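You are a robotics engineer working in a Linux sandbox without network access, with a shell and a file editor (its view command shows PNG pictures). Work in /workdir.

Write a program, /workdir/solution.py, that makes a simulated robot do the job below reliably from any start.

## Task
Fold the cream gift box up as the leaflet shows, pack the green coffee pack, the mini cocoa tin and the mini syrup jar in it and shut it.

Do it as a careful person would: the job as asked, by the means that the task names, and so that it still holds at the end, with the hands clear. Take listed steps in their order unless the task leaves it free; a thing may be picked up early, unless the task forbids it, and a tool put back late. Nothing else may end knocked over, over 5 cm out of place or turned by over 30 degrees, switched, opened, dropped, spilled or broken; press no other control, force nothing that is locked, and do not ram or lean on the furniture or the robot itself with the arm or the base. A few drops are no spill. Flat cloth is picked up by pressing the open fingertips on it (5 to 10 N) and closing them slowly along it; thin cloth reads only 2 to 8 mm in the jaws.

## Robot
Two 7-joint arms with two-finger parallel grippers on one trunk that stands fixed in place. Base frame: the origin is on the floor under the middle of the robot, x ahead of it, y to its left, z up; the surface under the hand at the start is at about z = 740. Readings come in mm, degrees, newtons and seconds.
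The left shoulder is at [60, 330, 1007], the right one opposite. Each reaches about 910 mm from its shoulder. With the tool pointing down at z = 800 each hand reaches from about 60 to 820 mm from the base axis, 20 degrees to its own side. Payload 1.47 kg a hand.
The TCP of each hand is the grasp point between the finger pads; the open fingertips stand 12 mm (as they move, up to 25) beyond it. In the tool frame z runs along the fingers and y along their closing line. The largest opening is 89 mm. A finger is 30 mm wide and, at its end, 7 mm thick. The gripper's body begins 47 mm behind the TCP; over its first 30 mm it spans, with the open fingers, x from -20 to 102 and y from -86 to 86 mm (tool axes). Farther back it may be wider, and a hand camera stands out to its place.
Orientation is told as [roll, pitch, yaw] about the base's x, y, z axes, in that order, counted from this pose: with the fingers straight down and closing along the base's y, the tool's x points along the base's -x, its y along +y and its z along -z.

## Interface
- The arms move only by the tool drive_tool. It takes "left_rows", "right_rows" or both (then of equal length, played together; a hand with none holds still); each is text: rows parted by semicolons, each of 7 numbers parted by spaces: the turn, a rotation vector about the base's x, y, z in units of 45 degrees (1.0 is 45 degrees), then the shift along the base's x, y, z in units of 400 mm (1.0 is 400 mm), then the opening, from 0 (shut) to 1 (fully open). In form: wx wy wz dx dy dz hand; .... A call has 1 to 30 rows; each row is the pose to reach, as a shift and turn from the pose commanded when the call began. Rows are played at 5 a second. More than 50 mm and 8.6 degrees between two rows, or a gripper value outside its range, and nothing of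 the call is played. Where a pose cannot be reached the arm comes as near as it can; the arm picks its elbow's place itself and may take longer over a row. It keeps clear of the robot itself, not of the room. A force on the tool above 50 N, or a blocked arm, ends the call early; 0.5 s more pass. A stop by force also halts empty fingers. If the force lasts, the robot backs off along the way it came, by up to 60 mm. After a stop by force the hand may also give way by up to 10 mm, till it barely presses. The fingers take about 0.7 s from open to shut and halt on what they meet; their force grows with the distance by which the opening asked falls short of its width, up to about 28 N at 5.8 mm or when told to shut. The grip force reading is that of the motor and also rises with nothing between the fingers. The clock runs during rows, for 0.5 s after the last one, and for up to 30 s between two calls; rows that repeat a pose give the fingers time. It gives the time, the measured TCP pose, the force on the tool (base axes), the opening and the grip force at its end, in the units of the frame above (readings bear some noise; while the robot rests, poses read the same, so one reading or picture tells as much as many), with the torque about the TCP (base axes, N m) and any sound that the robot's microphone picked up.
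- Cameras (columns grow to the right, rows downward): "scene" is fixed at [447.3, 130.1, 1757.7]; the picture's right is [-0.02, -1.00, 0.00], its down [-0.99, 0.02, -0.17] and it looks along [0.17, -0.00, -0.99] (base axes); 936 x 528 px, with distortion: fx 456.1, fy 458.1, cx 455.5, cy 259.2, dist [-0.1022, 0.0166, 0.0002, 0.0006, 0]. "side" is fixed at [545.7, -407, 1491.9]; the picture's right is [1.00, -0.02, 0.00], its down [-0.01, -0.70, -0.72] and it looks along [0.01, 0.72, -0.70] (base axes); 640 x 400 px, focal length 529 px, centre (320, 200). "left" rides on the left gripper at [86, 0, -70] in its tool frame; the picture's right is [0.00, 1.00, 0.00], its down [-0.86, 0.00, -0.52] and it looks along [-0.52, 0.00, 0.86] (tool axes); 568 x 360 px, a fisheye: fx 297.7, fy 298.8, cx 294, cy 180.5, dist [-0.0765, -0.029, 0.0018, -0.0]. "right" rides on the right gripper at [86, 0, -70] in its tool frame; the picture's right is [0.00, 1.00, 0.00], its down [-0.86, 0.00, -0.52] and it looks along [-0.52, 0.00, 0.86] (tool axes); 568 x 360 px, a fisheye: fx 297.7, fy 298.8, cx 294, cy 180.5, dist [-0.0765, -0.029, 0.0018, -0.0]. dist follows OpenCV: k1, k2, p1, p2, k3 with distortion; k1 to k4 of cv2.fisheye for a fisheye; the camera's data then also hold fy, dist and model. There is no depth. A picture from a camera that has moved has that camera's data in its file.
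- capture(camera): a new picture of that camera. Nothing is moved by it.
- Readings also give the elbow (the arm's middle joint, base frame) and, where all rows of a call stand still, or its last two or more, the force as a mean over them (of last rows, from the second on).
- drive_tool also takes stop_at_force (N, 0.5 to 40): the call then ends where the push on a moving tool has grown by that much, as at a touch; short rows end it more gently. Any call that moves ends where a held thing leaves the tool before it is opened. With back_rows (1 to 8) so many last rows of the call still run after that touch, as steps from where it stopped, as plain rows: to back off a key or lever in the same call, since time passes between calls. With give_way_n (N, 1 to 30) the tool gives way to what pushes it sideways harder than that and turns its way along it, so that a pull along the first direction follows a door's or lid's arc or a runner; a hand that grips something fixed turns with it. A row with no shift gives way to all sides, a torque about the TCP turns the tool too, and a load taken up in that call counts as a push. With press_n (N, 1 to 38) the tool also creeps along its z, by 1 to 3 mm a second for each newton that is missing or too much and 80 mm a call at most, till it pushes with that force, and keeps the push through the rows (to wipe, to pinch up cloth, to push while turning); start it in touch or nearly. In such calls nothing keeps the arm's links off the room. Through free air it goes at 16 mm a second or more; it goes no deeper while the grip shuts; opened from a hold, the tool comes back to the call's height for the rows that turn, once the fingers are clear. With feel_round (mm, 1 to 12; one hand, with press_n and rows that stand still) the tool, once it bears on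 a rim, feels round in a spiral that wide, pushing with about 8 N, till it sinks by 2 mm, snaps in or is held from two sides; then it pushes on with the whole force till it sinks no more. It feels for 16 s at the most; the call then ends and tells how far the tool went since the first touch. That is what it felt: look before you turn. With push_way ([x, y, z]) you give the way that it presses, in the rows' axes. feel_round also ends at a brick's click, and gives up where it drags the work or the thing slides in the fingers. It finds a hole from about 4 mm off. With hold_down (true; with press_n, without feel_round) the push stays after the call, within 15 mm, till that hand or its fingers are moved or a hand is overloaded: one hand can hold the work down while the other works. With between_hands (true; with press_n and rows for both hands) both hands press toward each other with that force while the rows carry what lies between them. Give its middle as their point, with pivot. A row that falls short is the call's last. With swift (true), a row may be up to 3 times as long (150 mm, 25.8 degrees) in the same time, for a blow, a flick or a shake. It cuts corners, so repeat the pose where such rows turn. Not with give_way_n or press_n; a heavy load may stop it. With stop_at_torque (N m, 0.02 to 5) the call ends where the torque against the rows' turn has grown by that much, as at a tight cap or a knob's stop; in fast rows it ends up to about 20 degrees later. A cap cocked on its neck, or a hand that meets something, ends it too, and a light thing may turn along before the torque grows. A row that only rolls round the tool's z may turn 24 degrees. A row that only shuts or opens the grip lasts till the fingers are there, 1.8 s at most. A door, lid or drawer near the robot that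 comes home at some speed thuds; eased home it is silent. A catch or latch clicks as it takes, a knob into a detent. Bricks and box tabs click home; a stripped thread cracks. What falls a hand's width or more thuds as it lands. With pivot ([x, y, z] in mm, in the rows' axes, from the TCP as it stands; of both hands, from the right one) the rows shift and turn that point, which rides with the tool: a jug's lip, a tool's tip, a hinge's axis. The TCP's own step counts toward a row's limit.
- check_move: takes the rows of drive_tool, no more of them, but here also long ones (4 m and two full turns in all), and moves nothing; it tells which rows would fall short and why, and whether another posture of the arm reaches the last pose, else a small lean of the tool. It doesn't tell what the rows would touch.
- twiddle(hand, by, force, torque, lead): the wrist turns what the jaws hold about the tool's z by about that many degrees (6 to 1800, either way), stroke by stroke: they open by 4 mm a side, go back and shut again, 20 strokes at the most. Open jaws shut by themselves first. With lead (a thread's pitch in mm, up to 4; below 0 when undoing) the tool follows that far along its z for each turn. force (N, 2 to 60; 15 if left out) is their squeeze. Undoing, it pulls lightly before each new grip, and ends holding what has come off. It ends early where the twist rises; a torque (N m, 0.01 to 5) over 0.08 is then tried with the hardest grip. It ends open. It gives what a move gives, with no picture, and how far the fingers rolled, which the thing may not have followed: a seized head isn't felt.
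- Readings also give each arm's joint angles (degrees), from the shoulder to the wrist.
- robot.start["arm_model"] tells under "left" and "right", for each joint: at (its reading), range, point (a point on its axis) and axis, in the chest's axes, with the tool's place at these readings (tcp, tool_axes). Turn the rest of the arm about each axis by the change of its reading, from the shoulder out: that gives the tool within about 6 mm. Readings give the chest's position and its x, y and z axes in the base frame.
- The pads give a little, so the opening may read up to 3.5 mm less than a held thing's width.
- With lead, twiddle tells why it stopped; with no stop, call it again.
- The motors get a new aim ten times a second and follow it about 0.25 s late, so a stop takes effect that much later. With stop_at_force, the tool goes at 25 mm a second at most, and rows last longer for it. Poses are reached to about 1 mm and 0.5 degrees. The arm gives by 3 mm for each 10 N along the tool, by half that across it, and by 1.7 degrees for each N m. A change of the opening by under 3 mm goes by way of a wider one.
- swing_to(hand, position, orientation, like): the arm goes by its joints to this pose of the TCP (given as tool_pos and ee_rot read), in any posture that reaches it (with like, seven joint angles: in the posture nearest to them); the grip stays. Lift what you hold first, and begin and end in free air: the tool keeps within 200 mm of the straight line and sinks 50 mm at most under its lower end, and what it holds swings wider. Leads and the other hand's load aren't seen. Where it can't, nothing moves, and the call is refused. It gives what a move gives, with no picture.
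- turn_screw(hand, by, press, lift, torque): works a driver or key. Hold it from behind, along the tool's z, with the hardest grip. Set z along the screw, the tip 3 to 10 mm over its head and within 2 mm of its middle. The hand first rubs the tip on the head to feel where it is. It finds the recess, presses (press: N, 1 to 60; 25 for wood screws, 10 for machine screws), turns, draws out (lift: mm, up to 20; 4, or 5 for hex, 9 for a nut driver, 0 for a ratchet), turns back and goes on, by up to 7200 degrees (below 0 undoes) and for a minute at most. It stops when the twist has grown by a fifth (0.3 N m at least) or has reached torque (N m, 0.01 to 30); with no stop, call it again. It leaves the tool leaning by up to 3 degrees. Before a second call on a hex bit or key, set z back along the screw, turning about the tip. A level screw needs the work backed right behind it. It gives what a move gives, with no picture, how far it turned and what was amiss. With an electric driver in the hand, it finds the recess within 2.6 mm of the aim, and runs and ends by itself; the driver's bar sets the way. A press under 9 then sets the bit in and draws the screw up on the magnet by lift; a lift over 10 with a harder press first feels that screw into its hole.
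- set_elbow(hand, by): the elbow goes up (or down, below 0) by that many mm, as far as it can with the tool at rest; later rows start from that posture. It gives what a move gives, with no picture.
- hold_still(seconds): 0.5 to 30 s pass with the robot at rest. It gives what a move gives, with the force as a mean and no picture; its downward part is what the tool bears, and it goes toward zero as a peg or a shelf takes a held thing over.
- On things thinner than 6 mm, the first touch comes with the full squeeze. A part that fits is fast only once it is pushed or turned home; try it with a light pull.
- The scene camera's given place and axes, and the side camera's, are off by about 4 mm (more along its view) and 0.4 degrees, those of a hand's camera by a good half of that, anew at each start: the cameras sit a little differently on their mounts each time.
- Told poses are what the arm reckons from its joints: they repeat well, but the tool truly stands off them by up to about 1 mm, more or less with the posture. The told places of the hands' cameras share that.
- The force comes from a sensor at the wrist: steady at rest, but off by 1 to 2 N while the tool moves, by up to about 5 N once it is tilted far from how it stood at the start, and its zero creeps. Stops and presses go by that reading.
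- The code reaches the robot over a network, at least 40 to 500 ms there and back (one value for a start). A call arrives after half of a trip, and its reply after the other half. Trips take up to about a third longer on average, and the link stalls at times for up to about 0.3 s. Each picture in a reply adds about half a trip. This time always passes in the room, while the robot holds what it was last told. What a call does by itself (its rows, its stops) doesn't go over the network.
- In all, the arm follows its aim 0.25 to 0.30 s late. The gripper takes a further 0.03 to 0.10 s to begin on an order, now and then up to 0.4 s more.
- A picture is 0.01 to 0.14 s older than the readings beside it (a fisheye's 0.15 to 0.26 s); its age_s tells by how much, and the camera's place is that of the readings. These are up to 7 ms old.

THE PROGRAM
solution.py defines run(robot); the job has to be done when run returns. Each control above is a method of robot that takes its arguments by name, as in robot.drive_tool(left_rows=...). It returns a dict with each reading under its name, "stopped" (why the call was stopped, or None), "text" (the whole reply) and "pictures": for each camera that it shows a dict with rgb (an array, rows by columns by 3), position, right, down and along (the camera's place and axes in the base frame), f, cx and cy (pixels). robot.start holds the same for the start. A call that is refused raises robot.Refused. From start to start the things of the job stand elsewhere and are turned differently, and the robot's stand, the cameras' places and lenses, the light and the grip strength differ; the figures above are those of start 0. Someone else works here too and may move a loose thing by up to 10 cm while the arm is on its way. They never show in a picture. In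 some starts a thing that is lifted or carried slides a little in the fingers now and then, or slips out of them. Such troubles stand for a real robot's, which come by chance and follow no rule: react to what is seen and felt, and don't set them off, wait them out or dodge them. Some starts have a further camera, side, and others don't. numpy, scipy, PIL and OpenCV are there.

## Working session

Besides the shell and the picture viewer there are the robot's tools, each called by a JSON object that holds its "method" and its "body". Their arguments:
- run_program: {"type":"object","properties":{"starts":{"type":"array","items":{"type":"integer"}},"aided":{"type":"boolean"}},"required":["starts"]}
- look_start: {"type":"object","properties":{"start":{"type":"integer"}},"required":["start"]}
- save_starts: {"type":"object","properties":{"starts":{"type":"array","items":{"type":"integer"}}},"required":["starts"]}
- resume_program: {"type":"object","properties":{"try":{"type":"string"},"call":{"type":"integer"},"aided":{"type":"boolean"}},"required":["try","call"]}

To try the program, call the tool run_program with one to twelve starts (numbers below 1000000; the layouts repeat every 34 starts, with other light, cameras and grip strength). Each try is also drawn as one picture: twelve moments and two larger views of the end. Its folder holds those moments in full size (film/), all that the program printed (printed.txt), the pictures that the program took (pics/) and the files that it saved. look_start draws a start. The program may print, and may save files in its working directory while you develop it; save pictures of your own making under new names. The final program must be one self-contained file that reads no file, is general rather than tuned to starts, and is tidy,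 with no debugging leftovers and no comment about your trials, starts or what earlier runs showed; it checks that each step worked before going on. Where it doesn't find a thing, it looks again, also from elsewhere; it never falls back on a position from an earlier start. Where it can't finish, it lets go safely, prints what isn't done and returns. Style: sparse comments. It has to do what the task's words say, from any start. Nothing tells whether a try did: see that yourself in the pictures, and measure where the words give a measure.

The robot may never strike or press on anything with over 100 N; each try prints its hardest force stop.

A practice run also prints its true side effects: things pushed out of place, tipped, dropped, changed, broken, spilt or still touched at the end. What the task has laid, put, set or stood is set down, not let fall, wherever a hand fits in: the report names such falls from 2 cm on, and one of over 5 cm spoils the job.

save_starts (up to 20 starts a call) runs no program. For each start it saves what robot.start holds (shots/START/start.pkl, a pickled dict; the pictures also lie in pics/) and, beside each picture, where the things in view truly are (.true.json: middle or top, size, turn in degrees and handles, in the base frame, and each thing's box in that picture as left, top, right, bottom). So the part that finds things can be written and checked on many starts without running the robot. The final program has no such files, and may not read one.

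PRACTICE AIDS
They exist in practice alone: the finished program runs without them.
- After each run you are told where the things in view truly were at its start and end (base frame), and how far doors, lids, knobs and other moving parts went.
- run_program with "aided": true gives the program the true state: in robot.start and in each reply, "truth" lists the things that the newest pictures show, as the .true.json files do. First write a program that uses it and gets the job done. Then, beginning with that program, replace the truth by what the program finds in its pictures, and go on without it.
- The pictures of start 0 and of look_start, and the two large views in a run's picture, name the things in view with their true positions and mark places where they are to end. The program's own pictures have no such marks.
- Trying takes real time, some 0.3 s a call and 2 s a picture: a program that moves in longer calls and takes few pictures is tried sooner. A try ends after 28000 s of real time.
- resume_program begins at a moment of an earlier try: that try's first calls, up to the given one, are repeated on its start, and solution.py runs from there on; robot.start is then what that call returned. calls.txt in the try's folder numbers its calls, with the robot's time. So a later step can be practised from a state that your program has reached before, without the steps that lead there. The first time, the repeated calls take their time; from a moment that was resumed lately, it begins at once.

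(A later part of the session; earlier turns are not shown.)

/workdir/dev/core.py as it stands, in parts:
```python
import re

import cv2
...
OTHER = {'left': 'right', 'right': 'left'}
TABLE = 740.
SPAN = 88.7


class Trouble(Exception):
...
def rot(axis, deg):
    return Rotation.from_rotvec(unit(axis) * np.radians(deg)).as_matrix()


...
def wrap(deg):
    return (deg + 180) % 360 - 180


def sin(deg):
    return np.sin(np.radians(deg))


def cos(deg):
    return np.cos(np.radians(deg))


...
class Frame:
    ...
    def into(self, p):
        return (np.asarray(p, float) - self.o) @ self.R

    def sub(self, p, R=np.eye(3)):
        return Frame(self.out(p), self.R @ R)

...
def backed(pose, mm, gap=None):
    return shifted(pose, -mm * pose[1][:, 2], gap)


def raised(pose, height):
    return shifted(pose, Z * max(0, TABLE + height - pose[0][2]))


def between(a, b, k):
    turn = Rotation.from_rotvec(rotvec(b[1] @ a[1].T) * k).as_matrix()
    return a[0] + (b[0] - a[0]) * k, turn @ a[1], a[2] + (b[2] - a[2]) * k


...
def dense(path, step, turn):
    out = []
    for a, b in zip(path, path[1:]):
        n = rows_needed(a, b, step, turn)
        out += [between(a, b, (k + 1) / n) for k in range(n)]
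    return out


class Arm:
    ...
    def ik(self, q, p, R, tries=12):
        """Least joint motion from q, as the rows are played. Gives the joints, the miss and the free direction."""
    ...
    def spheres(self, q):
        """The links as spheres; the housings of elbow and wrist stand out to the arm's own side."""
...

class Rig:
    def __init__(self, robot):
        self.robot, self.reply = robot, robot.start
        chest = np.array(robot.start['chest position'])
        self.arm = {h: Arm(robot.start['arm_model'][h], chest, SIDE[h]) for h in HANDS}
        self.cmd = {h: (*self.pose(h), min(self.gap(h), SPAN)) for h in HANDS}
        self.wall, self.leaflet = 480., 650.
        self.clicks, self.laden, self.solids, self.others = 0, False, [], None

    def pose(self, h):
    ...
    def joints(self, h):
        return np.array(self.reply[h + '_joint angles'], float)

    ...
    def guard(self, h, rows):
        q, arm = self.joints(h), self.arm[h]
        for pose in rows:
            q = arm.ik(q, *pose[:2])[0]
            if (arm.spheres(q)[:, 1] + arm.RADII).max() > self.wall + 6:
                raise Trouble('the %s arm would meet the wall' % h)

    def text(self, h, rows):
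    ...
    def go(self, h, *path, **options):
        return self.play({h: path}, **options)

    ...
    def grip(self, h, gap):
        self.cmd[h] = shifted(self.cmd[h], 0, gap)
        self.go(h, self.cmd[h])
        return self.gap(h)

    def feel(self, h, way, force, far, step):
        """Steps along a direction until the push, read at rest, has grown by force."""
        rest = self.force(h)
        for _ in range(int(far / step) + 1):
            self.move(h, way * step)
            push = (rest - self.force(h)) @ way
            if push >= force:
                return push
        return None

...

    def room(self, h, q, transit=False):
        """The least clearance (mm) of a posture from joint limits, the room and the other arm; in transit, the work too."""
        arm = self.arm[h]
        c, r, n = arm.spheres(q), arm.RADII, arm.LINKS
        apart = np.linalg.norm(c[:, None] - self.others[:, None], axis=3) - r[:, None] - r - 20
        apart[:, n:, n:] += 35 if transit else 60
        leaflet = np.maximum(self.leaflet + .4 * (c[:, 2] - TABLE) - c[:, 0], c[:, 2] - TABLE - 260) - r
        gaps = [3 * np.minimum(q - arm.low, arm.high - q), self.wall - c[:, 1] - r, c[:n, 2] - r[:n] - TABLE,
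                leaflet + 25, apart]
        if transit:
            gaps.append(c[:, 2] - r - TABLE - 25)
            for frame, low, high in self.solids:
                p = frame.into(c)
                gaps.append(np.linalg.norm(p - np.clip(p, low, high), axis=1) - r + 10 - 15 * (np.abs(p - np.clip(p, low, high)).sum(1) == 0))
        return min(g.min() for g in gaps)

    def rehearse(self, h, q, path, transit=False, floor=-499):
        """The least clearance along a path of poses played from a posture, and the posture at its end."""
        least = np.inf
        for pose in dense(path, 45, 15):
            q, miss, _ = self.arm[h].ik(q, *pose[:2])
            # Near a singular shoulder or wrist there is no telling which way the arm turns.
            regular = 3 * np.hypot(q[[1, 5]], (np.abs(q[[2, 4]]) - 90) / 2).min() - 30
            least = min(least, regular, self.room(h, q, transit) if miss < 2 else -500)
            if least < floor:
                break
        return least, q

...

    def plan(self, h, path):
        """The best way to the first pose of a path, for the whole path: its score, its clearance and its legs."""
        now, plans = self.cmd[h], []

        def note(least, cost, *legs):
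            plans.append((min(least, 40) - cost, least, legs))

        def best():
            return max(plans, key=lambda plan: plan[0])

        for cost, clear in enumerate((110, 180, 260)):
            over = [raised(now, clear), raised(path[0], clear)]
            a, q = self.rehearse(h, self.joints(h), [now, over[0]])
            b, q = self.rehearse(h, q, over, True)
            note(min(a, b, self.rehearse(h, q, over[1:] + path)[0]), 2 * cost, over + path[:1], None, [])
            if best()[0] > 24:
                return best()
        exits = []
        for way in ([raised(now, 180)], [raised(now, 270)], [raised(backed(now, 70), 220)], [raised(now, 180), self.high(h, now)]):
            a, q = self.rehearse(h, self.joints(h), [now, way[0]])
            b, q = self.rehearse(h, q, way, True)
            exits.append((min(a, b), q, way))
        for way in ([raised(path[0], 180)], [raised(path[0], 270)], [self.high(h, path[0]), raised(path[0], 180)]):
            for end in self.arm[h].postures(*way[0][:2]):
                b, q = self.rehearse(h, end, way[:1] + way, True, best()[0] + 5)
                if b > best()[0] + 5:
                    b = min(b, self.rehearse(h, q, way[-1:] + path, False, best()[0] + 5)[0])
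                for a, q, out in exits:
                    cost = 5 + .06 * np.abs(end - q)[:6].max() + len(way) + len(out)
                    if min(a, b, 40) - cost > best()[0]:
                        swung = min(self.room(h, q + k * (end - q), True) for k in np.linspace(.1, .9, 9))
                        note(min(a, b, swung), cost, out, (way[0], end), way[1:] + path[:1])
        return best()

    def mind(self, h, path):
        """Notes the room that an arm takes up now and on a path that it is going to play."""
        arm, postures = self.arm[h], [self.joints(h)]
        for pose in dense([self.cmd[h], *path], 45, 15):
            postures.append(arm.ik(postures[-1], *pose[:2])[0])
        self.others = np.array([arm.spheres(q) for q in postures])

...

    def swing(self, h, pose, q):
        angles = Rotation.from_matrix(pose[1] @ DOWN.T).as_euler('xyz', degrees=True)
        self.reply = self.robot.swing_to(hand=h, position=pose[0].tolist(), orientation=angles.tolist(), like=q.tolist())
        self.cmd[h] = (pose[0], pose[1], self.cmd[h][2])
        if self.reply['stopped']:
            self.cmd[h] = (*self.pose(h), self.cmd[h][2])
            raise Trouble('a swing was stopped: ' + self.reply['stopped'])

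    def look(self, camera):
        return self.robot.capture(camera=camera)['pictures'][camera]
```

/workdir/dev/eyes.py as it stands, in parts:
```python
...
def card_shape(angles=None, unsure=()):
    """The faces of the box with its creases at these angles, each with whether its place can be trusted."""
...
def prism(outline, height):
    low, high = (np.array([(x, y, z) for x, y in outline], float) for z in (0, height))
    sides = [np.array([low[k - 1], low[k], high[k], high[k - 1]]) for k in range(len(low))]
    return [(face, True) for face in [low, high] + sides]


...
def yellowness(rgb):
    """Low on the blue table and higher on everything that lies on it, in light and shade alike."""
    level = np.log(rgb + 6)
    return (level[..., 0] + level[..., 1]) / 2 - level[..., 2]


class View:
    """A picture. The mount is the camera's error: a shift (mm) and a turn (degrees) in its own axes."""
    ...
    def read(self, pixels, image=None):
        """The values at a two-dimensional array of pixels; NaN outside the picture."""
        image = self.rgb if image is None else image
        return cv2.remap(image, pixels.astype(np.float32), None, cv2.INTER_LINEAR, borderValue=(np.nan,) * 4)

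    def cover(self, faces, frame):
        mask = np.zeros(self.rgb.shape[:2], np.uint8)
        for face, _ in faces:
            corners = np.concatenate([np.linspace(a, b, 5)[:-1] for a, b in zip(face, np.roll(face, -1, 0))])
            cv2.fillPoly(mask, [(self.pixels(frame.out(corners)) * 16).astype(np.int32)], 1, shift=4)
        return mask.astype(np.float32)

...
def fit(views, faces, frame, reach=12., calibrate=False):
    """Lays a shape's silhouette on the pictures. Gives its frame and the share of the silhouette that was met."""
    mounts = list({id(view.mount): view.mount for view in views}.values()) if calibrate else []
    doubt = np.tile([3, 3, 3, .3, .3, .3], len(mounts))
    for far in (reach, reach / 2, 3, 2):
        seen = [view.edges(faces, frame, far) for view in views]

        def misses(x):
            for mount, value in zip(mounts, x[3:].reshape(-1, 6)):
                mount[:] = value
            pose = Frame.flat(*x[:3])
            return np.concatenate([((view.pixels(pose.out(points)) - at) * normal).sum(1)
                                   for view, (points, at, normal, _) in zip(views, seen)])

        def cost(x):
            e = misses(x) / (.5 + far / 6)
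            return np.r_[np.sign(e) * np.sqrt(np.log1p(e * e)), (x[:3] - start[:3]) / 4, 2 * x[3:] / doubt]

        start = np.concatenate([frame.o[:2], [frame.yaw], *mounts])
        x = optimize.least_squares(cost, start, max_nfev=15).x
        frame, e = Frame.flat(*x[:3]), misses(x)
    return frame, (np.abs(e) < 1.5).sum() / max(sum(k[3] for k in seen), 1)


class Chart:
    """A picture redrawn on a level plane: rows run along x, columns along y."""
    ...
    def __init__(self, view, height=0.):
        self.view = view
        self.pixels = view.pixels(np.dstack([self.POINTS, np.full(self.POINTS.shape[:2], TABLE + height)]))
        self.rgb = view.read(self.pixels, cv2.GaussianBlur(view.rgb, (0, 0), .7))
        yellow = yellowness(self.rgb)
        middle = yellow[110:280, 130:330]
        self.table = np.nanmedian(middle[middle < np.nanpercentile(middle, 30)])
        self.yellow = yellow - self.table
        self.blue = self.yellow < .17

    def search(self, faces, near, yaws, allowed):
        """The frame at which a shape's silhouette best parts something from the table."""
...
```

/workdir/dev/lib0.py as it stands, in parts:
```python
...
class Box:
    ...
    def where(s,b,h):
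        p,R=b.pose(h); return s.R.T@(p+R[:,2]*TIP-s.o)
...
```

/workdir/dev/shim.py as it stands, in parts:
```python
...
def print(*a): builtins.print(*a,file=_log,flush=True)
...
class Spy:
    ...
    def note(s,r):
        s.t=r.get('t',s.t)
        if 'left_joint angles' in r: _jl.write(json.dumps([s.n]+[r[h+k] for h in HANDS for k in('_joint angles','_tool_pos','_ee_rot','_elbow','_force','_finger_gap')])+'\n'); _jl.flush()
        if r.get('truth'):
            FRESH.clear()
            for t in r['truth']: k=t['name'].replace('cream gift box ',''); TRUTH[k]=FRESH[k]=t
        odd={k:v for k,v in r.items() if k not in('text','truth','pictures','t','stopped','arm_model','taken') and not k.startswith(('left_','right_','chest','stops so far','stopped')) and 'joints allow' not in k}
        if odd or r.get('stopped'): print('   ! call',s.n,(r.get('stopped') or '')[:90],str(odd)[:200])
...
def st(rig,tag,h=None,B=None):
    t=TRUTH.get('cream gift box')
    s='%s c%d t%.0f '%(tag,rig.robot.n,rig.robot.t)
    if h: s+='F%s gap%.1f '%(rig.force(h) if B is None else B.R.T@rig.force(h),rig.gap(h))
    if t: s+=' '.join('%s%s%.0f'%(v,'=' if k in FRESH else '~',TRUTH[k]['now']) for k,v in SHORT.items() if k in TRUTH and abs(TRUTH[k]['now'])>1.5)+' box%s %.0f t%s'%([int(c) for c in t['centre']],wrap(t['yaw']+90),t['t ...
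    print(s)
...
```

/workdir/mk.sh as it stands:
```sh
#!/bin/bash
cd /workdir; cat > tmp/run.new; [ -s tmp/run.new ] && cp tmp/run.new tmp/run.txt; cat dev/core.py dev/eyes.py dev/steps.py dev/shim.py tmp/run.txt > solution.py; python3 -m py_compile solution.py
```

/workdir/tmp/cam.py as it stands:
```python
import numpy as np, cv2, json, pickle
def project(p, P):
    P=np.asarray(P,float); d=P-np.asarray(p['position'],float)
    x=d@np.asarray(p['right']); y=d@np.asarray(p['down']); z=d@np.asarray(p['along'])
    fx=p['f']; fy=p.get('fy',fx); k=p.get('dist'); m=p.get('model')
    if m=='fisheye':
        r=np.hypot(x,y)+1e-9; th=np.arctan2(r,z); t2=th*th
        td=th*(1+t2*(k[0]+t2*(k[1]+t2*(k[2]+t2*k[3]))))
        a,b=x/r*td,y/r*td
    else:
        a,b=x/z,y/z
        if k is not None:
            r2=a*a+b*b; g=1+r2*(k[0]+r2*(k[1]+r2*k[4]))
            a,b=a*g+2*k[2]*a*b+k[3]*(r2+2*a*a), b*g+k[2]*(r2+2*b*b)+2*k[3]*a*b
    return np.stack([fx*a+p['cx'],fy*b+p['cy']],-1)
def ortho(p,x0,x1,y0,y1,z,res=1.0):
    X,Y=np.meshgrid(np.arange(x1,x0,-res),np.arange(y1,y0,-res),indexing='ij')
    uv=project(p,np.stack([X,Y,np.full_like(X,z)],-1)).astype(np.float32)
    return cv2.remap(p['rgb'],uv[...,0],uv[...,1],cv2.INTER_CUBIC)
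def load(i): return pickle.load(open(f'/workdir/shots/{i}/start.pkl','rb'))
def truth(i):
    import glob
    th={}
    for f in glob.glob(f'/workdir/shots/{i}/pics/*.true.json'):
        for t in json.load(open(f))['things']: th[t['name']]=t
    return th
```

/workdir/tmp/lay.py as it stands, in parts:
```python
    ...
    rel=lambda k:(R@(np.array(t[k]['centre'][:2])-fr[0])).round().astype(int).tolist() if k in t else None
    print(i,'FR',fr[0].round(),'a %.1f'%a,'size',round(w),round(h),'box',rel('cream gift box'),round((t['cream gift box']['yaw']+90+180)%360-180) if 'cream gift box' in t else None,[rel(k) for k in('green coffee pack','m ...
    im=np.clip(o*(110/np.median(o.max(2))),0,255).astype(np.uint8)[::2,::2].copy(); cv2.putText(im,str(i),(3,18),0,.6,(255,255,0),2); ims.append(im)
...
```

View /workdir/tmp/a.png

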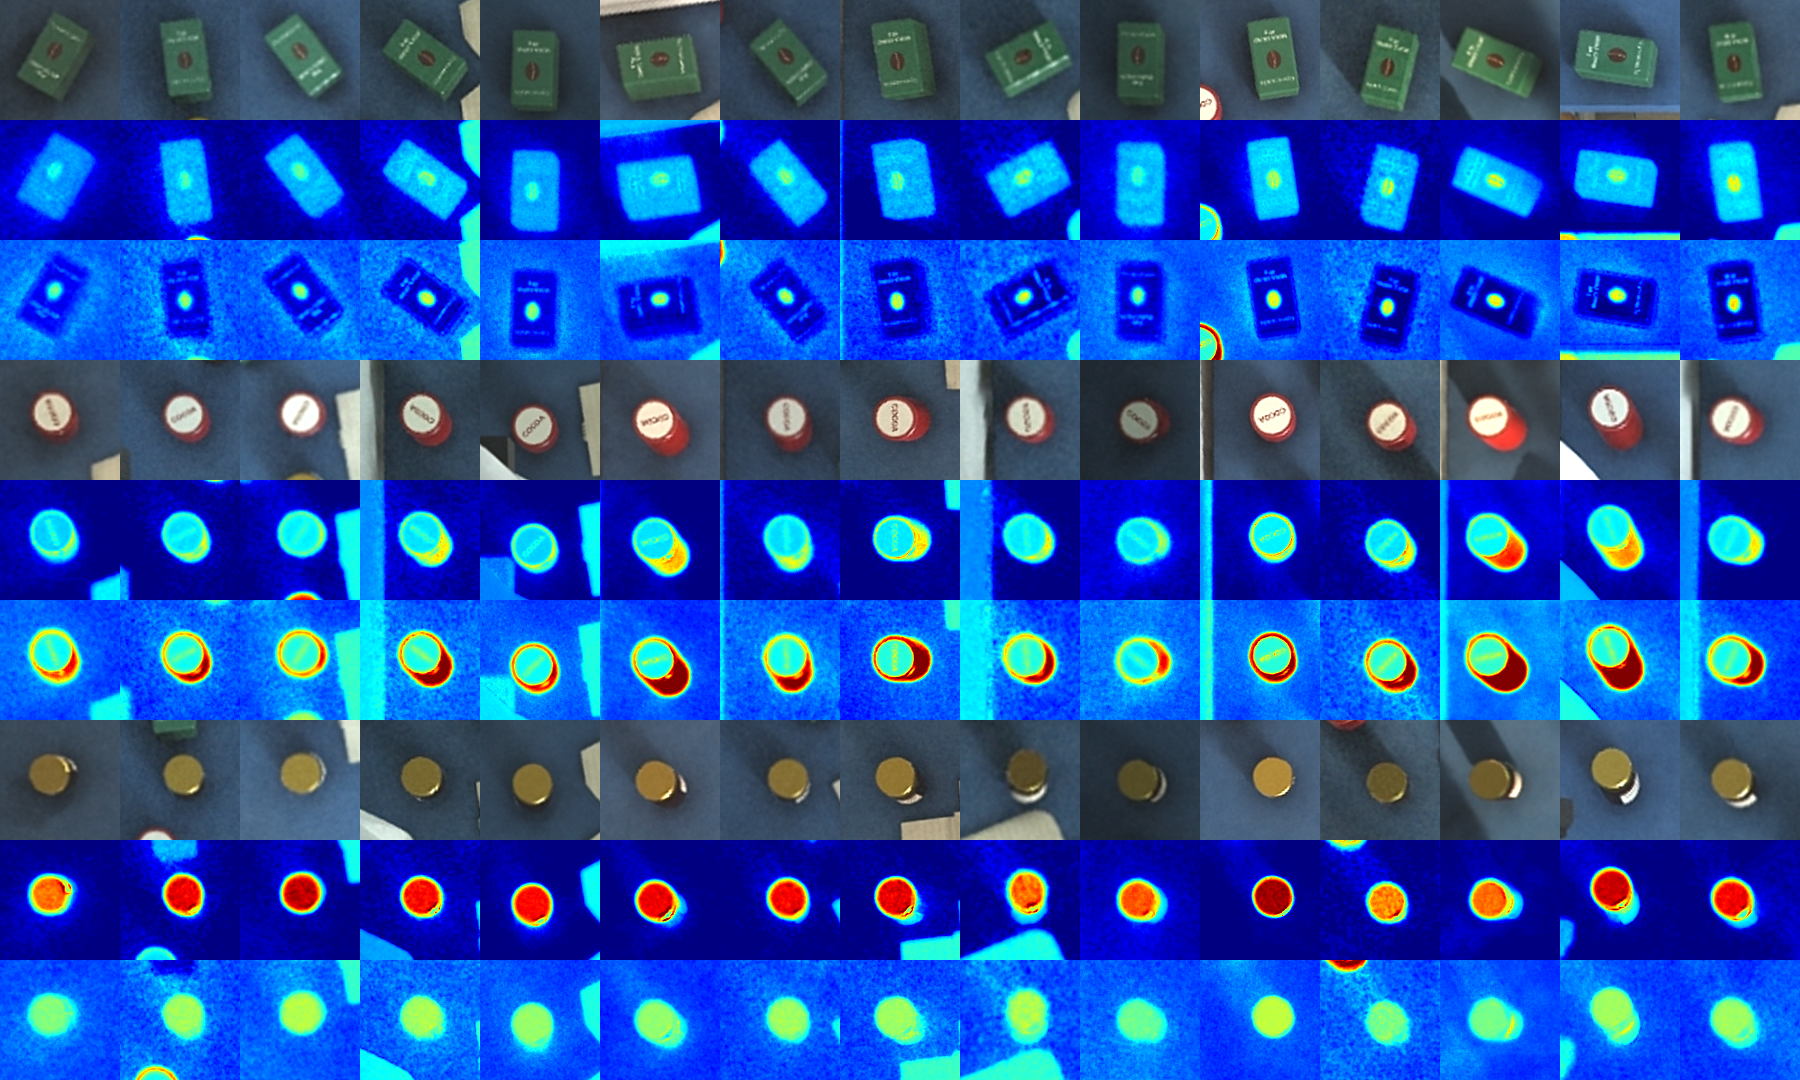

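```bash
cd /workdir; cp -r dev dev_ctx4; python3 - <<'E'
s=open('dev/core.py').read()
s=s.replace("import re\n","import heapq\nimport itertools\nimport re\n")
s=s.replace('''def between(a, b, k):''','''def turned(pose, point, axis, deg):
    R = rot(axis, deg)
    return point + R @ (pose[0] - point), R @ pose[1], pose[2]


def between(a, b, k):''')
s=s.replace('''        self.wall, self.leaflet = 480., 650.
        self.clicks, self.laden, self.solids, self.others = 0, False, [], None
''','''        self.wall, self.leaflet, self.solids, self.others = np.inf, None, [], None
        self.clicks, self.laden = 0, False
''')
s=s.replace('''        q, arm = self.joints(h), self.arm[h]
        for pose in rows:
            q = arm.ik(q, *pose[:2])[0]
            if (arm.spheres(q)[:, 1] + arm.RADII).max() > self.wall + 6:
''','''        q, arm = self.joints(h), self.arm[h]
        limit = max(self.wall, (arm.spheres(q)[:, 1] + arm.RADII).max()) + 6
        for pose in rows:
            q = arm.ik(q, *pose[:2])[0]
            if (arm.spheres(q)[:, 1] + arm.RADII).max() > limit:
''')
s=s.replace('''    def feel(self, h''','''    def clasp(self, h, least, most):
        """Shuts the fingers and tells whether they hold something of the right thickness."""
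        return least < self.grip(h, 0) < most

    def feel(self, h''')
i=s.index("    def room(self"); j=s.index("    def rehearse(")
s=s[:i]+'''    def from_leaflet(self, points):
        x, y, z = np.moveaxis(self.leaflet.into(points), -1, 0)
        return np.maximum.reduce([.48 * z - .88 * x, z - 270, np.abs(y) - 215])

    def room(self, h, q, transit=False):
        """The least clearance (mm) of a posture from joint limits, the room and the other arm; in transit, the work too."""
        arm = self.arm[h]
        c, r, n = arm.spheres(q), arm.RADII, arm.LINKS
        apart = np.linalg.norm(c[:, None] - self.others[:, None], axis=3) - r[:, None] - r - 20
        apart[:, n:, n:] += 35 if transit else 60
        gaps = [3 * np.minimum(q - arm.low, arm.high - q), self.wall - c[:, 1] - r, c[:n, 2] - r[:n] - TABLE, apart]
        if self.leaflet:
            gaps.append(self.from_leaflet(c) - r)
        if transit:
            gaps.append(c[:, 2] - r - TABLE - 25)
            for frame, low, high in self.solids:
                p = frame.into(c)
                gaps.append(np.linalg.norm(p - np.clip(p, low, high), axis=1) - r + 10)
        return min(g.min() for g in gaps)

'''+s[j:]
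i=s.index("    def plan(self"); j=s.index("    def swing(self")
s=s[:i]+'''    def plan(self, h, path):
        """The best way to the first pose of a path, for the sake of the whole path."""
        now, plans = self.cmd[h], []

        def best():
            return max(plans, key=lambda plan: plan.score)

        for cost, clear in enumerate((110, 180, 260)):
            over = [raised(now, clear), raised(path[0], clear)]
            a, q = self.rehearse(h, self.joints(h), [now, over[0]])
            b, q = self.rehearse(h, q, over, True)
            c, q = self.rehearse(h, q, over[1:] + path[:1])
            plans.append(Plan(min(a, b, c, self.rehearse(h, q, path)[0]), 2 * cost, path, q, over + path[:1]))
            if best().score > AMPLE:
                return best()
        exits = []
        for way in ([raised(now, 180)], [raised(now, 270)], [raised(backed(now, 70), 220)], [raised(now, 180), self.high(h, now)]):
            a, q = self.rehearse(h, self.joints(h), [now, way[0]])
            b, q = self.rehearse(h, q, way, True)
            exits.append((min(a, b), q, way))
        for way in ([raised(path[0], 180)], [raised(path[0], 270)], [self.high(h, path[0]), raised(path[0], 180)]):
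            for end in self.arm[h].postures(*way[0][:2]):
                floor = best().score + 5
                b, first = self.rehearse(h, end, way[:1] + way, True, floor)
                if b > floor:
                    c, first = self.rehearse(h, first, way[-1:] + path[:1], False, floor)
                    b = min(b, c, self.rehearse(h, first, path, False, floor)[0] if c > floor else c)
                for a, q, out in exits:
                    cost = 5 + .06 * np.abs(end - q)[:6].max() + len(way) + len(out)
                    if min(a, b, 40) - cost > best().score:
                        swung = min(self.room(h, q + k * (end - q), True) for k in np.linspace(.1, .9, 9))
                        plans.append(Plan(min(a, b, swung), cost, path, first, out, (way[0], end), way[1:] + path[:1]))
        return best()

    def mind(self, h, plan=None):
        """Notes the room that an arm takes up: as it stands, or all along the path of a plan."""
        arm, postures = self.arm[h], [plan.first if plan else self.joints(h)]
        for pose in dense(plan.path if plan else [], 45, 15):
            postures.append(arm.ik(postures[-1], *pose[:2])[0])
        self.others = np.array([arm.spheres(q) for q in postures])

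    def choose(self, h, paths, beside=None):
        """The plan for whichever path suits the arm best; the first with ample room will do."""
        self.mind(OTHER[h], beside)
        plans = []
        for number, path in enumerate(paths):
            plans.append(self.plan(h, path))
            plans[-1].number = number
            if plans[-1].least > AMPLE:
                break
        return max(plans, key=lambda plan: plan.score)

    def follow(self, h, plan):
        note(self, 'plan %d least %.0f%s' % (plan.number, plan.least, ' swing' * bool(plan.swing)), h)
        if plan.least < 0:
            raise Trouble('the %s arm has no room for its next move' % h)
        self.go(h, *plan.out)
        if plan.swing:
            self.swing(h, *plan.swing)
            self.go(h, *plan.back)
        return plan

    def enter(self, h, *paths, beside=None):
        """Brings the hand to the first pose of one of these paths."""
        return self.follow(h, self.choose(h, paths, beside))

'''+s[j:]
s=s.replace('''class Rig:''','''class Plan:
    """A way to the start of a path: rows out, perhaps a swing of the joints, and rows back."""

    def __init__(self, least, cost, path, first, out, swing=None, back=()):
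        self.least, self.score, self.path, self.first = least, min(least, 40) - cost, path, first
        self.out, self.swing, self.back, self.number = out, swing, back, 0


class Rig:''')
s=s.replace("SPAN = 88.7\n","SPAN = 88.7\nAMPLE = 24.\n")
s=s[:s.index("\n    def look(")]
open('dev/core.py','w').write(s)

s=open('dev/eyes.py').read()
s=s.replace('''        yellow = yellowness(self.rgb)
        middle = yellow[110:280, 130:330]
        self.table = np.nanmedian(middle[middle < np.nanpercentile(middle, 30)])
        self.yellow = yellow - self.table
        self.blue = self.yellow < .17
''','''        yellow, red = yellowness(self.rgb), np.log((self.rgb[..., 0] + 6) / (self.rgb[..., 1] + 6))
        lit = np.where(self.rgb.max(-1) > 25, yellow, np.nan)[70:260, 130:330]
        table = yellow < np.nanpercentile(lit, 8) + .1
        self.yellow, self.red = yellow - np.median(yellow[table]), red - np.median(red[table])
        self.blue = self.yellow < .14

    def edges(self):
        """The blue table's front, right and left edge."""
        blue = ndimage.binary_opening(self.blue, iterations=3)
        rows, columns = (np.flatnonzero(blue.sum(axis) > 25) for axis in (1, 0))
        return (*self.POINTS[rows[0], columns[0]] - self.CELL / 2, self.POINTS[0, columns[-1], 1])

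    def within(self, front, right, left, depth):
        x, y = np.moveaxis(self.POINTS, -1, 0)
        return (x > front) & (x < front + depth) & (y > right) & (y < left)

    def shadow(self, faces, frame):
        """The cells that a shape hides, with a margin."""
        return ndimage.binary_dilation(self.view.read(self.pixels, self.view.cover(faces, frame)) > .5, iterations=4)

    def leaflet(self, allowed):
        """The middle of the leaflet's foot, with x running away from it."""
        labels, _ = ndimage.label(ndimage.binary_opening(~self.blue & allowed, iterations=5))
        far = labels[np.flatnonzero(allowed.any(1))[-8]]
        if not far.any():
            return None
        hull = cv2.convexHull(self.POINTS[labels == np.bincount(far[far > 0]).argmax()].astype(np.float32))[:, 0]
        sides = [(a, b) for a, b in zip(hull, np.roll(hull, -1, 0)) if a[1] - b[1] > 2 * abs(a[0] - b[0])]
        a, b = max(sides, key=lambda side: side[0][1] - side[1][1])
        foot = Frame.flat(*a, np.degrees(np.arctan2(b[0] - a[0], a[1] - b[1])))
        x, y, _ = foot.into(np.c_[hull, np.full(len(hull), TABLE)]).T
        return foot.sub([0, (y[x < 25].min() + y[x < 25].max()) / 2, 0])

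    def spot(self, item, allowed):
        """Where the most of an item's colour lies amid blue, if there is enough of it."""
        colour = ndimage.uniform_filter((item.colour(self.yellow, self.red) & allowed).astype(float), 13)
        blue = self.blue.astype(float)
        around = (ndimage.uniform_filter(blue, 37) * 37 ** 2 - ndimage.uniform_filter(blue, 25) * 25 ** 2) / (37 ** 2 - 25 ** 2)
        score = ndimage.gaussian_filter(colour, 3) * (around > .3)
        return self.POINTS[np.unravel_index(score.argmax(), score.shape)] if score.max() > item.share else None
''')
s+='''

class Item:
    """Something to pack: its size, its place in the box and its colour against the table's."""

    def __init__(self, name, size, slot, share, colour):
        self.name, self.size, self.slot, self.share, self.colour = name, size, slot, share, colour
        self.round = size[0] == size[1]
        self.radius = size[0] / 2 if self.round else np.hypot(*size[:2]) / 2
        self.frame, self.packed = None, False
        corners = [(cos(a), sin(a)) for a in range(0, 360, 20)] if self.round else [(1, 1), (-1, 1), (-1, -1), (1, -1)]
        self.faces = prism(np.array(corners) * size[:2] / 2, size[2])


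def goods():
    return [Item('coffee pack', (75, 42, 32), (4, 46), .3, lambda yellow, red: (yellow > .2) & (red < .2 * yellow)),
            Item('cocoa tin', (44, 44, 37), (21, -8), .07, lambda yellow, red: (red > .4) & (red > .8 * yellow)),
            Item('syrup jar', (40, 40, 40), (-15, -47), .25, lambda yellow, red: (yellow > .68) & (red < .58 * yellow))]
'''
open('dev/eyes.py','w').write(s)
s=open('dev/shim.py').read()
s+="\ndef note(rig,tag,h=None): st(rig,tag+(' '+h[0].upper() if h else ''),h)\n"
open('dev/shim.py','w').write(s)
E
./mk.sh </dev/null; cd tmp; cat > t.py <<'E'
from sim import *
from cam import load,truth
import pickle
flat=card_shape(); L={}
for i in range(34):
    s=load(i); T=truth(i); t=T['cream gift box']
    v=View(s['pictures']['scene'],np.zeros(6)); c=Chart(v); e=c.edges()
    f,share=fit([v],flat,c.search(flat,np.array([550,100]),range(0,360,5),c.within(*e,450)))
    free=~c.shadow(flat,f); lf=c.leaflet(c.within(e[0]+250,e[1]+10,e[2]-10,330)&free)
    c2=Chart(v,34); out=[]
    for it,k in zip(goods(),('green coffee pack','mini cocoa tin','mini syrup jar')):
        p=c2.spot(it,c2.within(e[0],e[1],e[2],500)&~c2.shadow(flat,f))
        if p is None: out.append(None); continue
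        g=c.search(it.faces,p,[0] if it.round else range(0,180,10),np.linalg.norm(c.POINTS-p,axis=2)<25); g,sh=fit([v],it.faces,g,6)
        out.append('%s %s %.2f'%((g.o-T[k]['centre']-(f.o-t['centre']))[:2].round(),'' if it.round else round((g.yaw-T[k]['yaw'])%180-90),sh))
    print(i,np.round(e),round(e[2]-e[1]),(lf.o[:2]-e[:2]).round(),round(lf.yaw),out)
    off=(f.o-t['centre'])*[1,1,0]
    L[i]=dict(edges=np.array(e)-off[[0,1,1]],leaflet=(*(lf.o-off)[:2],lf.yaw),box=(*t['centre'][:2],wrap(t['yaw']+90)),items=[(*T[k]['centre'][:2],T[k]['yaw']+90) if k in T else None for k in('green coffee pack','mini cocoa tin','mini syrup jar')])
pickle.dump(L,open('layouts.pkl','wb'))
E
python3 t.py
```

```text
0 [ 376. -166.  495.] 662 [466. 318.] 8 ['[ 1. -1.] -1 0.34', '[ 2. -1.]  1.00', '[2. 2.]  0.87']
1 [ 428. -118.  531.] 650 [440. 350.] -12 ['[-1. -3.] 1 0.73', '[-0. -4.]  1.00', '[7. 1.]  0.70']
2 [ 430. -172.  483.] 656 [457. 305.] 2 ['[-2. -2.] 1 0.94', '[-1. -0.]  1.00', '[-0. -1.]  1.00']
3 [ 416. -110.  549.] 658 [465. 313.] -9 ['[0. 1.] 1 0.75', '[-1. -0.]  1.00', '[-2. -0.]  0.49']
4 [322. -76. 582.] 658 [436. 268.] 5 ['[2. 1.] -1 1.00', '[1. 1.]  1.00', '[0. 2.]  0.74']
5 [ 274. -172.  483.] 656 [463. 414.] -3 ['[ 1. -2.] -1 0.86', '[ 1. -1.]  0.74', '[0. 0.]  0.74']
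6 [ 220. -106.  549.] 656 [413. 293.] -7 ['[-2.  0.] -1 0.64', '[-0. -0.]  1.00', '[-0.  1.]  0.69']
7 [ 430. -118.  543.] 662 [463. 323.] -2 ['[2. 2.] -1 0.88', '[-1.  3.]  0.60', '[1. 4.]  0.97']
8 [ 364. -112.  546.] 658 [450. 255.] 10 ['[-2.  2.] 2 0.90', '[-1.  0.]  0.88', '[-1.  2.]  0.64']
9 [ 464. -116.  540.] 656 [426. 366.] 10 ['[-0.  2.] 2 0.98', '[-3.  2.]  1.00', '[-2.  1.]  0.78']
10 [ 370. -112.  540.] 652 [425. 237.] 8 ['[-2.  0.] 0 0.60', '[-2.  0.]  1.00', '[-0. -0.]  0.74']
11 [ 316. -170.  495.] 664 [411. 293.] 4 ['[1. 2.] 0 0.93', None, None]
12 [ 370. -116.  531.] 646 [452. 383.] -9 ['[-2. -3.] 2 0.78', '[ 0. -3.]  0.97', '[ 1. -2.]  1.00']
13 [ 422. -178.  480.] 658 [422. 249.] 6 ['[-1.  0.] -2 0.94', '[-1.  1.]  1.00', '[-1.  0.]  0.88']
14 [370. -62. 591.] 652 [464. 264.] 0 ['[-1. -1.] 0 0.89', '[-1. -1.]  0.99', '[2. 4.]  0.74']
15 [ 422. -170.  489.] 658 [446. 282.] 0 ['[2. 1.] -1 0.96', '[1. 0.]  1.00', '[1. 0.]  0.79']
16 [374. -74. 579.] 652 [470. 322.] 2 ['[-1.  1.] -1 0.82', '[-1. -1.]  1.00', '[0. 0.]  1.00']
17 [ 424. -164.  492.] 656 [452. 355.] -9 ['[-3.  1.] 1 0.85', '[-2. -1.]  0.99', '[-2.  0.]  0.85']
18 [ 274. -182.  483.] 664 [469. 281.] 4 ['[-1.  4.] 1 1.00', '[-4.  3.]  1.00', '[1. 4.]  0.97']
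19 [422. -76. 579.] 656 [425. 399.] -5 ['[-0. -0.] -1 0.89', '[0. 0.]  1.00', '[ 1. -0.]  0.89']
20 [374. -20. 639.] 658 [447. 304.] -4 ['[-3.  2.] 1 0.94', '[-3. -1.]  0.99', '[-3.  1.]  0.96']
21 [ 412. -128.  534.] 662 [470. 334.] 6 ['[ 2. -1.] 0 0.91', '[ 2. -1.]  1.00', '[ 1. -0.]  0.68']
22 [ 268. -182.  483.] 664 [477. 400.] -7 ['[ 3. -0.] -2 1.00', '[3. 1.]  1.00', '[ 4. -0.]  0.93']
23 [ 370. -160.  495.] 656 [392. 364.] 19 ['[1. 1.] 1 1.00', '[-1.  0.]  1.00', '[0. 1.]  0.92']
24 [ 320. -166.  492.] 658 [435. 289.] 3 ['[-1.  2.] 0 0.95', '[-1.  1.]  1.00', None]
25 [ 370. -170.  483.] 652 [250.  50.] 0 ['[-2. -2.] -1 0.91', '[-2. -1.]  1.00', '[-1. -1.]  0.97']
26 [ 376. -190.  477.] 668 [473. 305.] -10 ['[-1.  2.] -1 0.94', '[-1.  3.]  1.00', '[-2.  3.]  1.00']
27 [ 368. -128.  525.] 652 [444. 430.] -7 ['[ 1. -1.] 1 0.98', '[ 1. -2.]  1.00', '[ 2. -0.]  0.77']
28 [ 472. -122.  540.] 662 [470. 321.] 10 ['[1. 2.] 0 0.96', '[-2.  2.]  0.99', '[6. 4.]  0.73']
29 [416. -64. 597.] 662 [472. 438.] -9 ['[3. 2.] -2 1.00', '[1. 3.]  1.00', '[2. 1.]  0.59']
30 [320. -64. 594.] 658 [453. 366.] 1 ['[-0.  0.] 0 0.81', '[0. 2.]  1.00', '[0. 1.]  0.86']
31 [ 212. -118.  537.] 656 [436. 270.] -9 ['[ 3. -2.] 1 0.97', '[3. 0.]  0.43', '[7. 3.]  0.77']
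32 [ 422. -116.  546.] 662 [418. 228.] 6 ['[0. 2.] -1 1.00', '[3. 3.]  1.00', '[4. 2.]  0.85']
33 [ 370. -110.  546.] 656 [412. 224.] 3 ['[ 0. -1.] 1 1.00', '[ 0. -1.]  1.00', '[-0. -1.]  0.95']
```

```bash
cd /workdir/runs; for r in 024 028 032 033 034; do echo "--- $r"; sed -n '/^def run/,$p' ${r}_start0/solution.py; done; grep -E "astride|pinched|drag|relax" 032_start0/log.txt 033_start0/log.txt | cut -c1-200; grep -E "^(rise|over|down|shut|   !)" 034_start0/log.txt | cut -c1-170 | head -24
```

```text
--- 024
def run(robot):
    rig=Rig(Spy(robot)); rig.wall,rig.leaflet=500,800
    B=truebox(); t0=time.process_time()
    p=WORLD.at([560,-230,790],DOWN,0); rig.enter('right',[p]); rig.go('right',shifted(p,-Z*90),step=3,stop_at_force=5); print('brown',rig.point('right',tip(0))); rig.move('right',Z*60)
    lift=Lift(B.sub([-102.4,-36,0]),51,26)
    rig.enter('right',lift.path(80)); st(rig,'entered')
    pin=pin_pose(B,10,10,rot(X,-35)@tool(-Z,Y))
    rig.enter('left',[backed(pin,60),pin]); rig.go('left',pin); rig.press('left',30); st(rig,'pin','left')
    lift.run(rig,'right',7,85); st(rig,'lifted','right')
    rig.go('right',lift.pose(-1,10,45,20),lift.pose(-1,-15,70,20)); st(rig,'rest')
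    B=truebox()
    path=[backed(front_grip(B,-60,45,-1,40),60),front_grip(B,-60,45,-1,40),front_grip(B,-60,90,-1,0)]
    rig.enter('right',path,clear=110); rig.go('right',path[1]); print(rig.grip('right',0)); st(rig,'pinch','right')
    rig.go('left',backed(rig.cmd['left'],15),step=5); rig.go('left',backed(rig.cmd['left'],100))
    rig.go('right',*[front_grip(B,-60,a,-1,0) for a in(60,75,90)],turn=5); st(rig,'upright','right')
    G=Frame.flat(375+90,-156+140,0)
    rig.go('right',front_grip(G,-60,90,-1,0),step=15); st(rig,'carried','right')
    snap(rig,'right','a'); snap(rig,'scene','b'); print(time.process_time()-t0)
--- 028
def run(robot):
    rig=Rig(Spy(robot)); rig.wall,rig.leaflet=499,800
    B=Frame.flat(465,-16,0)
    rig.cmd['right']=front_grip(B,-60,90,-1,0)
    raise_back(rig,B,-60)
--- 032
def run(robot):
    rig=Rig(Spy(robot)); rig.wall,rig.leaflet=499,800
    B=Frame.flat(465,-16,0)
    rig.cmd['right']=front_grip(B,-60,90,-1,0)
    B=Frame.flat(465,-15,0)
    fold_ears(rig,B,1); raise_flap(rig,B,1); take_front(rig,B,1); fold_ears(rig,B,-1); raise_flap(rig,B,-1); take_ears(rig,B,-1)
--- 033
def run(robot):
    rig=Rig(Spy(robot)); rig.wall,rig.leaflet=499,800
    B=Frame.flat(464.5,-16,0)
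    rig.cmd['right']=shifted(rig.cmd['right'],-3*Z,0)
    rig.cmd['left']=shifted(rig.cmd['left'],0,0)
    rig.go('right',rig.cmd['right'])
    print(rig.cmd['right'][0],rig.pose('right')[0]); st(rig,'relax','right')
    p=rig.pose('right')
    for k in range(4):
        f=rig.force('right')
        if f[2]<9: break
        rig.move('right',Z*(f[2]-6)/2.6); st(rig,'relax','right')
    rig.grip('left',24); rig.go('left',backed(rig.cmd['left'],90))
    snap(rig,'side','s0'); st(rig,'free','right')
    roll_over(rig,B,1)
    rig.grip('right',30); rig.go('right',backed(rig.cmd['right'],90))
    snap(rig,'side','s1'); st(rig,'free','left')
    roll_over(rig,B,-1)
    for h in HANDS:
        rig.grip(h,30); rig.go(h,backed(rig.cmd[h],90))
    snap(rig,'side','s2'); st(rig,'free','left')
--- 034
def run(robot):
    rig=Rig(Spy(robot)); rig.wall,rig.leaflet=499,800
    B=Frame.flat(463,-17,0)
    rig.cmd['left']=shifted(rig.cmd['left'],0,0)
    side=-1;h='right'
    def astride(gap,side=-1,w=18):
        return B.at([-4, side * (EAR_HINGE - .25 * max(gap - 10, 0)), w], leaning(side, -X, 0, 8), gap)
    rig.cmd[h]=astride(20)
    rig.go(h,astride(10),astride(0),step=4); st(rig,'shut',h)
    rig.grip(h,0); st(rig,'shut',h)
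    for k in range(4):
        rig.play({g:[shifted(rig.cmd[g],-3.5*Z)] for g in HANDS},step=3); st(rig,'drag %s'%rig.force('left'),h)
    rig.play({g:[shifted(rig.cmd[g],9*Z)] for g in HANDS},step=3); st(rig,'relax',h)
    for h in HANDS:
        rig.grip(h,24); rig.go(h,backed(rig.cmd[h],90))
    snap(rig,'side','s2'); snap(rig,'left','s3'); snap(rig,'right','s4'); st(rig,'free','left')
    rig.go('right',rig.high('right',rig.cmd['right']))
    h='left'
    for name,slot,w,top in(('green coffee pack',(4,47),42,32),('mini cocoa tin',(21,-8),44,37),('mini syrup jar',(-15,-47),40,40)):
        snap(rig,'scene','p0'); t=TRUTH[name]; B=truebox()
        R=leaning(1,-X,0,16)
        best=None
        for yaw in ([t['yaw']+90,t['yaw']-90] if 'coffee' in name else range(-180,180,45)):
            F=Frame.flat(*t['centre'][:2],yaw)
            g=F.at([0,0,top-14],R,w+20)
            others=rig.arm['right'].spheres(rig.joints('right'))
            put=B.at([*slot,CARD+top-14],R,w+20)
            path=[rig.high(h,g),shifted(g,70*Z),g,shifted(g,90*Z),shifted(put,90*Z),put]
            c,q=rig.best_posture(h,rig.joints(h),path,others)
            print(name,round(yaw),round(c))
            if best is None or c>best[0]: best=c,g,put,path
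        c,g,put,path=best
        rig.enter(h,path[1:],clear=150)
        rig.go(h,g,step=25); print('grip',rig.grip(h,0))
        rest=rig.force(h)
        rig.go(h,shifted(g,100*Z,0),step=25); print('weight',rig.force(h)-rest)
        snap(rig,h,'h'+name.split()[-1])
        rig.go(h,shifted(put,100*Z,0),shifted(put,5*Z,0),step=30)
        print('feel',rig.feel(h,-Z,2,12,1.5),B.into(rig.point(h,tip(w))))
        rig.grip(h,w+6)
        rig.go(h,backed(rig.cmd[h],100),step=25)
        snap(rig,h,'p'+name.split()[-1]); st(rig,'put',h); print(B.into(TRUTH[name]['centre']))
    rig.go(h,rig.high(h,rig.cmd[h]))
    snap(rig,'scene','p0')
032_start0/log.txt:astride c43 t195 F[-0.7  0.2  0.2] gap29.9 F=89 B~66 Lfe=84 Lbe=75 Lo=35 Rfe=84 Rbe=76 Ro=36 box[465, -16, 742] 0 t0
032_start0/log.txt:pinched c47 t198 F[-0.4 -0.9  1. ] gap3.2 F=90 B~66 Lfe=84 Lbe=75 Lo=35 Rfe=91 Rbe=91 Ro=36 box[465, -16, 741] 0 t0
032_start0/log.txt:drag [  3.8 -89.3  25.8] c50 t200 F[-2.8 -3.  14.5] gap3.2 F=90 B~66 Lfe=84 Lbe=75 Lo=35 Rfe=93 Rbe=93 Ro=36 box[465, -16, 741] 0 t0
032_start0/log.txt:drag [  4.  -86.8  25.3] c52 t201 F[-3.5 -2.8 25.2] gap3.5 F=90 B~66 Lfe=85 Lbe=75 Lo=35 Rfe=96 Rbe=96 Ro=36 box[465, -16, 741] 0 t0
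032_start0/log.txt:drag [  3.  -89.   18.3] c54 t202 F[-2.4 -4.  24.8] gap3.2 F=91 B~66 Lfe=86 Lbe=75 Lo=35 Rfe=93 Rbe=92 Ro=36 box[465, -16, 741] 0 t0
032_start0/log.txt:drag [  2.2 -88.6  14. ] c56 t204 F[-3.7 -5.4 24.4] gap3.2 F=91 B~66 Lfe=86 Lbe=75 Lo=35 Rfe=92 Rbe=92 Ro=36 box[464, -16, 741] 0 t0
032_start0/log.txt:drag [  1.6 -88.8   9.7] c58 t205 F[-3.6 -5.4 24.8] gap3.2 F=92 B~66 Lfe=86 Lbe=76 Lo=32 Rfe=92 Rbe=92 Ro=36 box[464, -16, 741] 0 t0
033_start0/log.txt:relax c1 t206 F[-3.2 -4.5 22.9] gap3.2 F=92 Lfe=86 Lbe=76 Lo=29 Rfe=92 Rbe=92 Ro=36 box[464, -15, 741] 0 t0
033_start0/log.txt:relax c2 t207 F[ 1.4 -2.1  9.4] gap3.2 F=91 Lfe=85 Lbe=76 Lo=28 Rfe=91 Rbe=91 Ro=36 box[464, -15, 742] 0 t0
033_start0/log.txt:relax c3 t207 F[ 1.4 -2.1  5.7] gap3.2 F=91 Lfe=85 Lbe=75 Lo=29 Rfe=91 Rbe=91 Ro=36 box[464, -16, 742] 0 t0
shut c1 t280 F[-1.3 -1.5  1.8] gap9.6 Lfe=89 Lbe=89 Lo=90 Lt=80 Li=100 Rfe=90 Rbe=90 Ro=90 Rt=71 Ri=109 box[463, -16, 741] 0 t0
shut c2 t281 F[-1.  -1.4  2.6] gap9.6 Lfe=89 Lbe=89 Lo=90 Lt=80 Li=100 Rfe=90 Rbe=90 Ro=90 Rt=71 Ri=109 box[463, -16, 741] 0 t0
```

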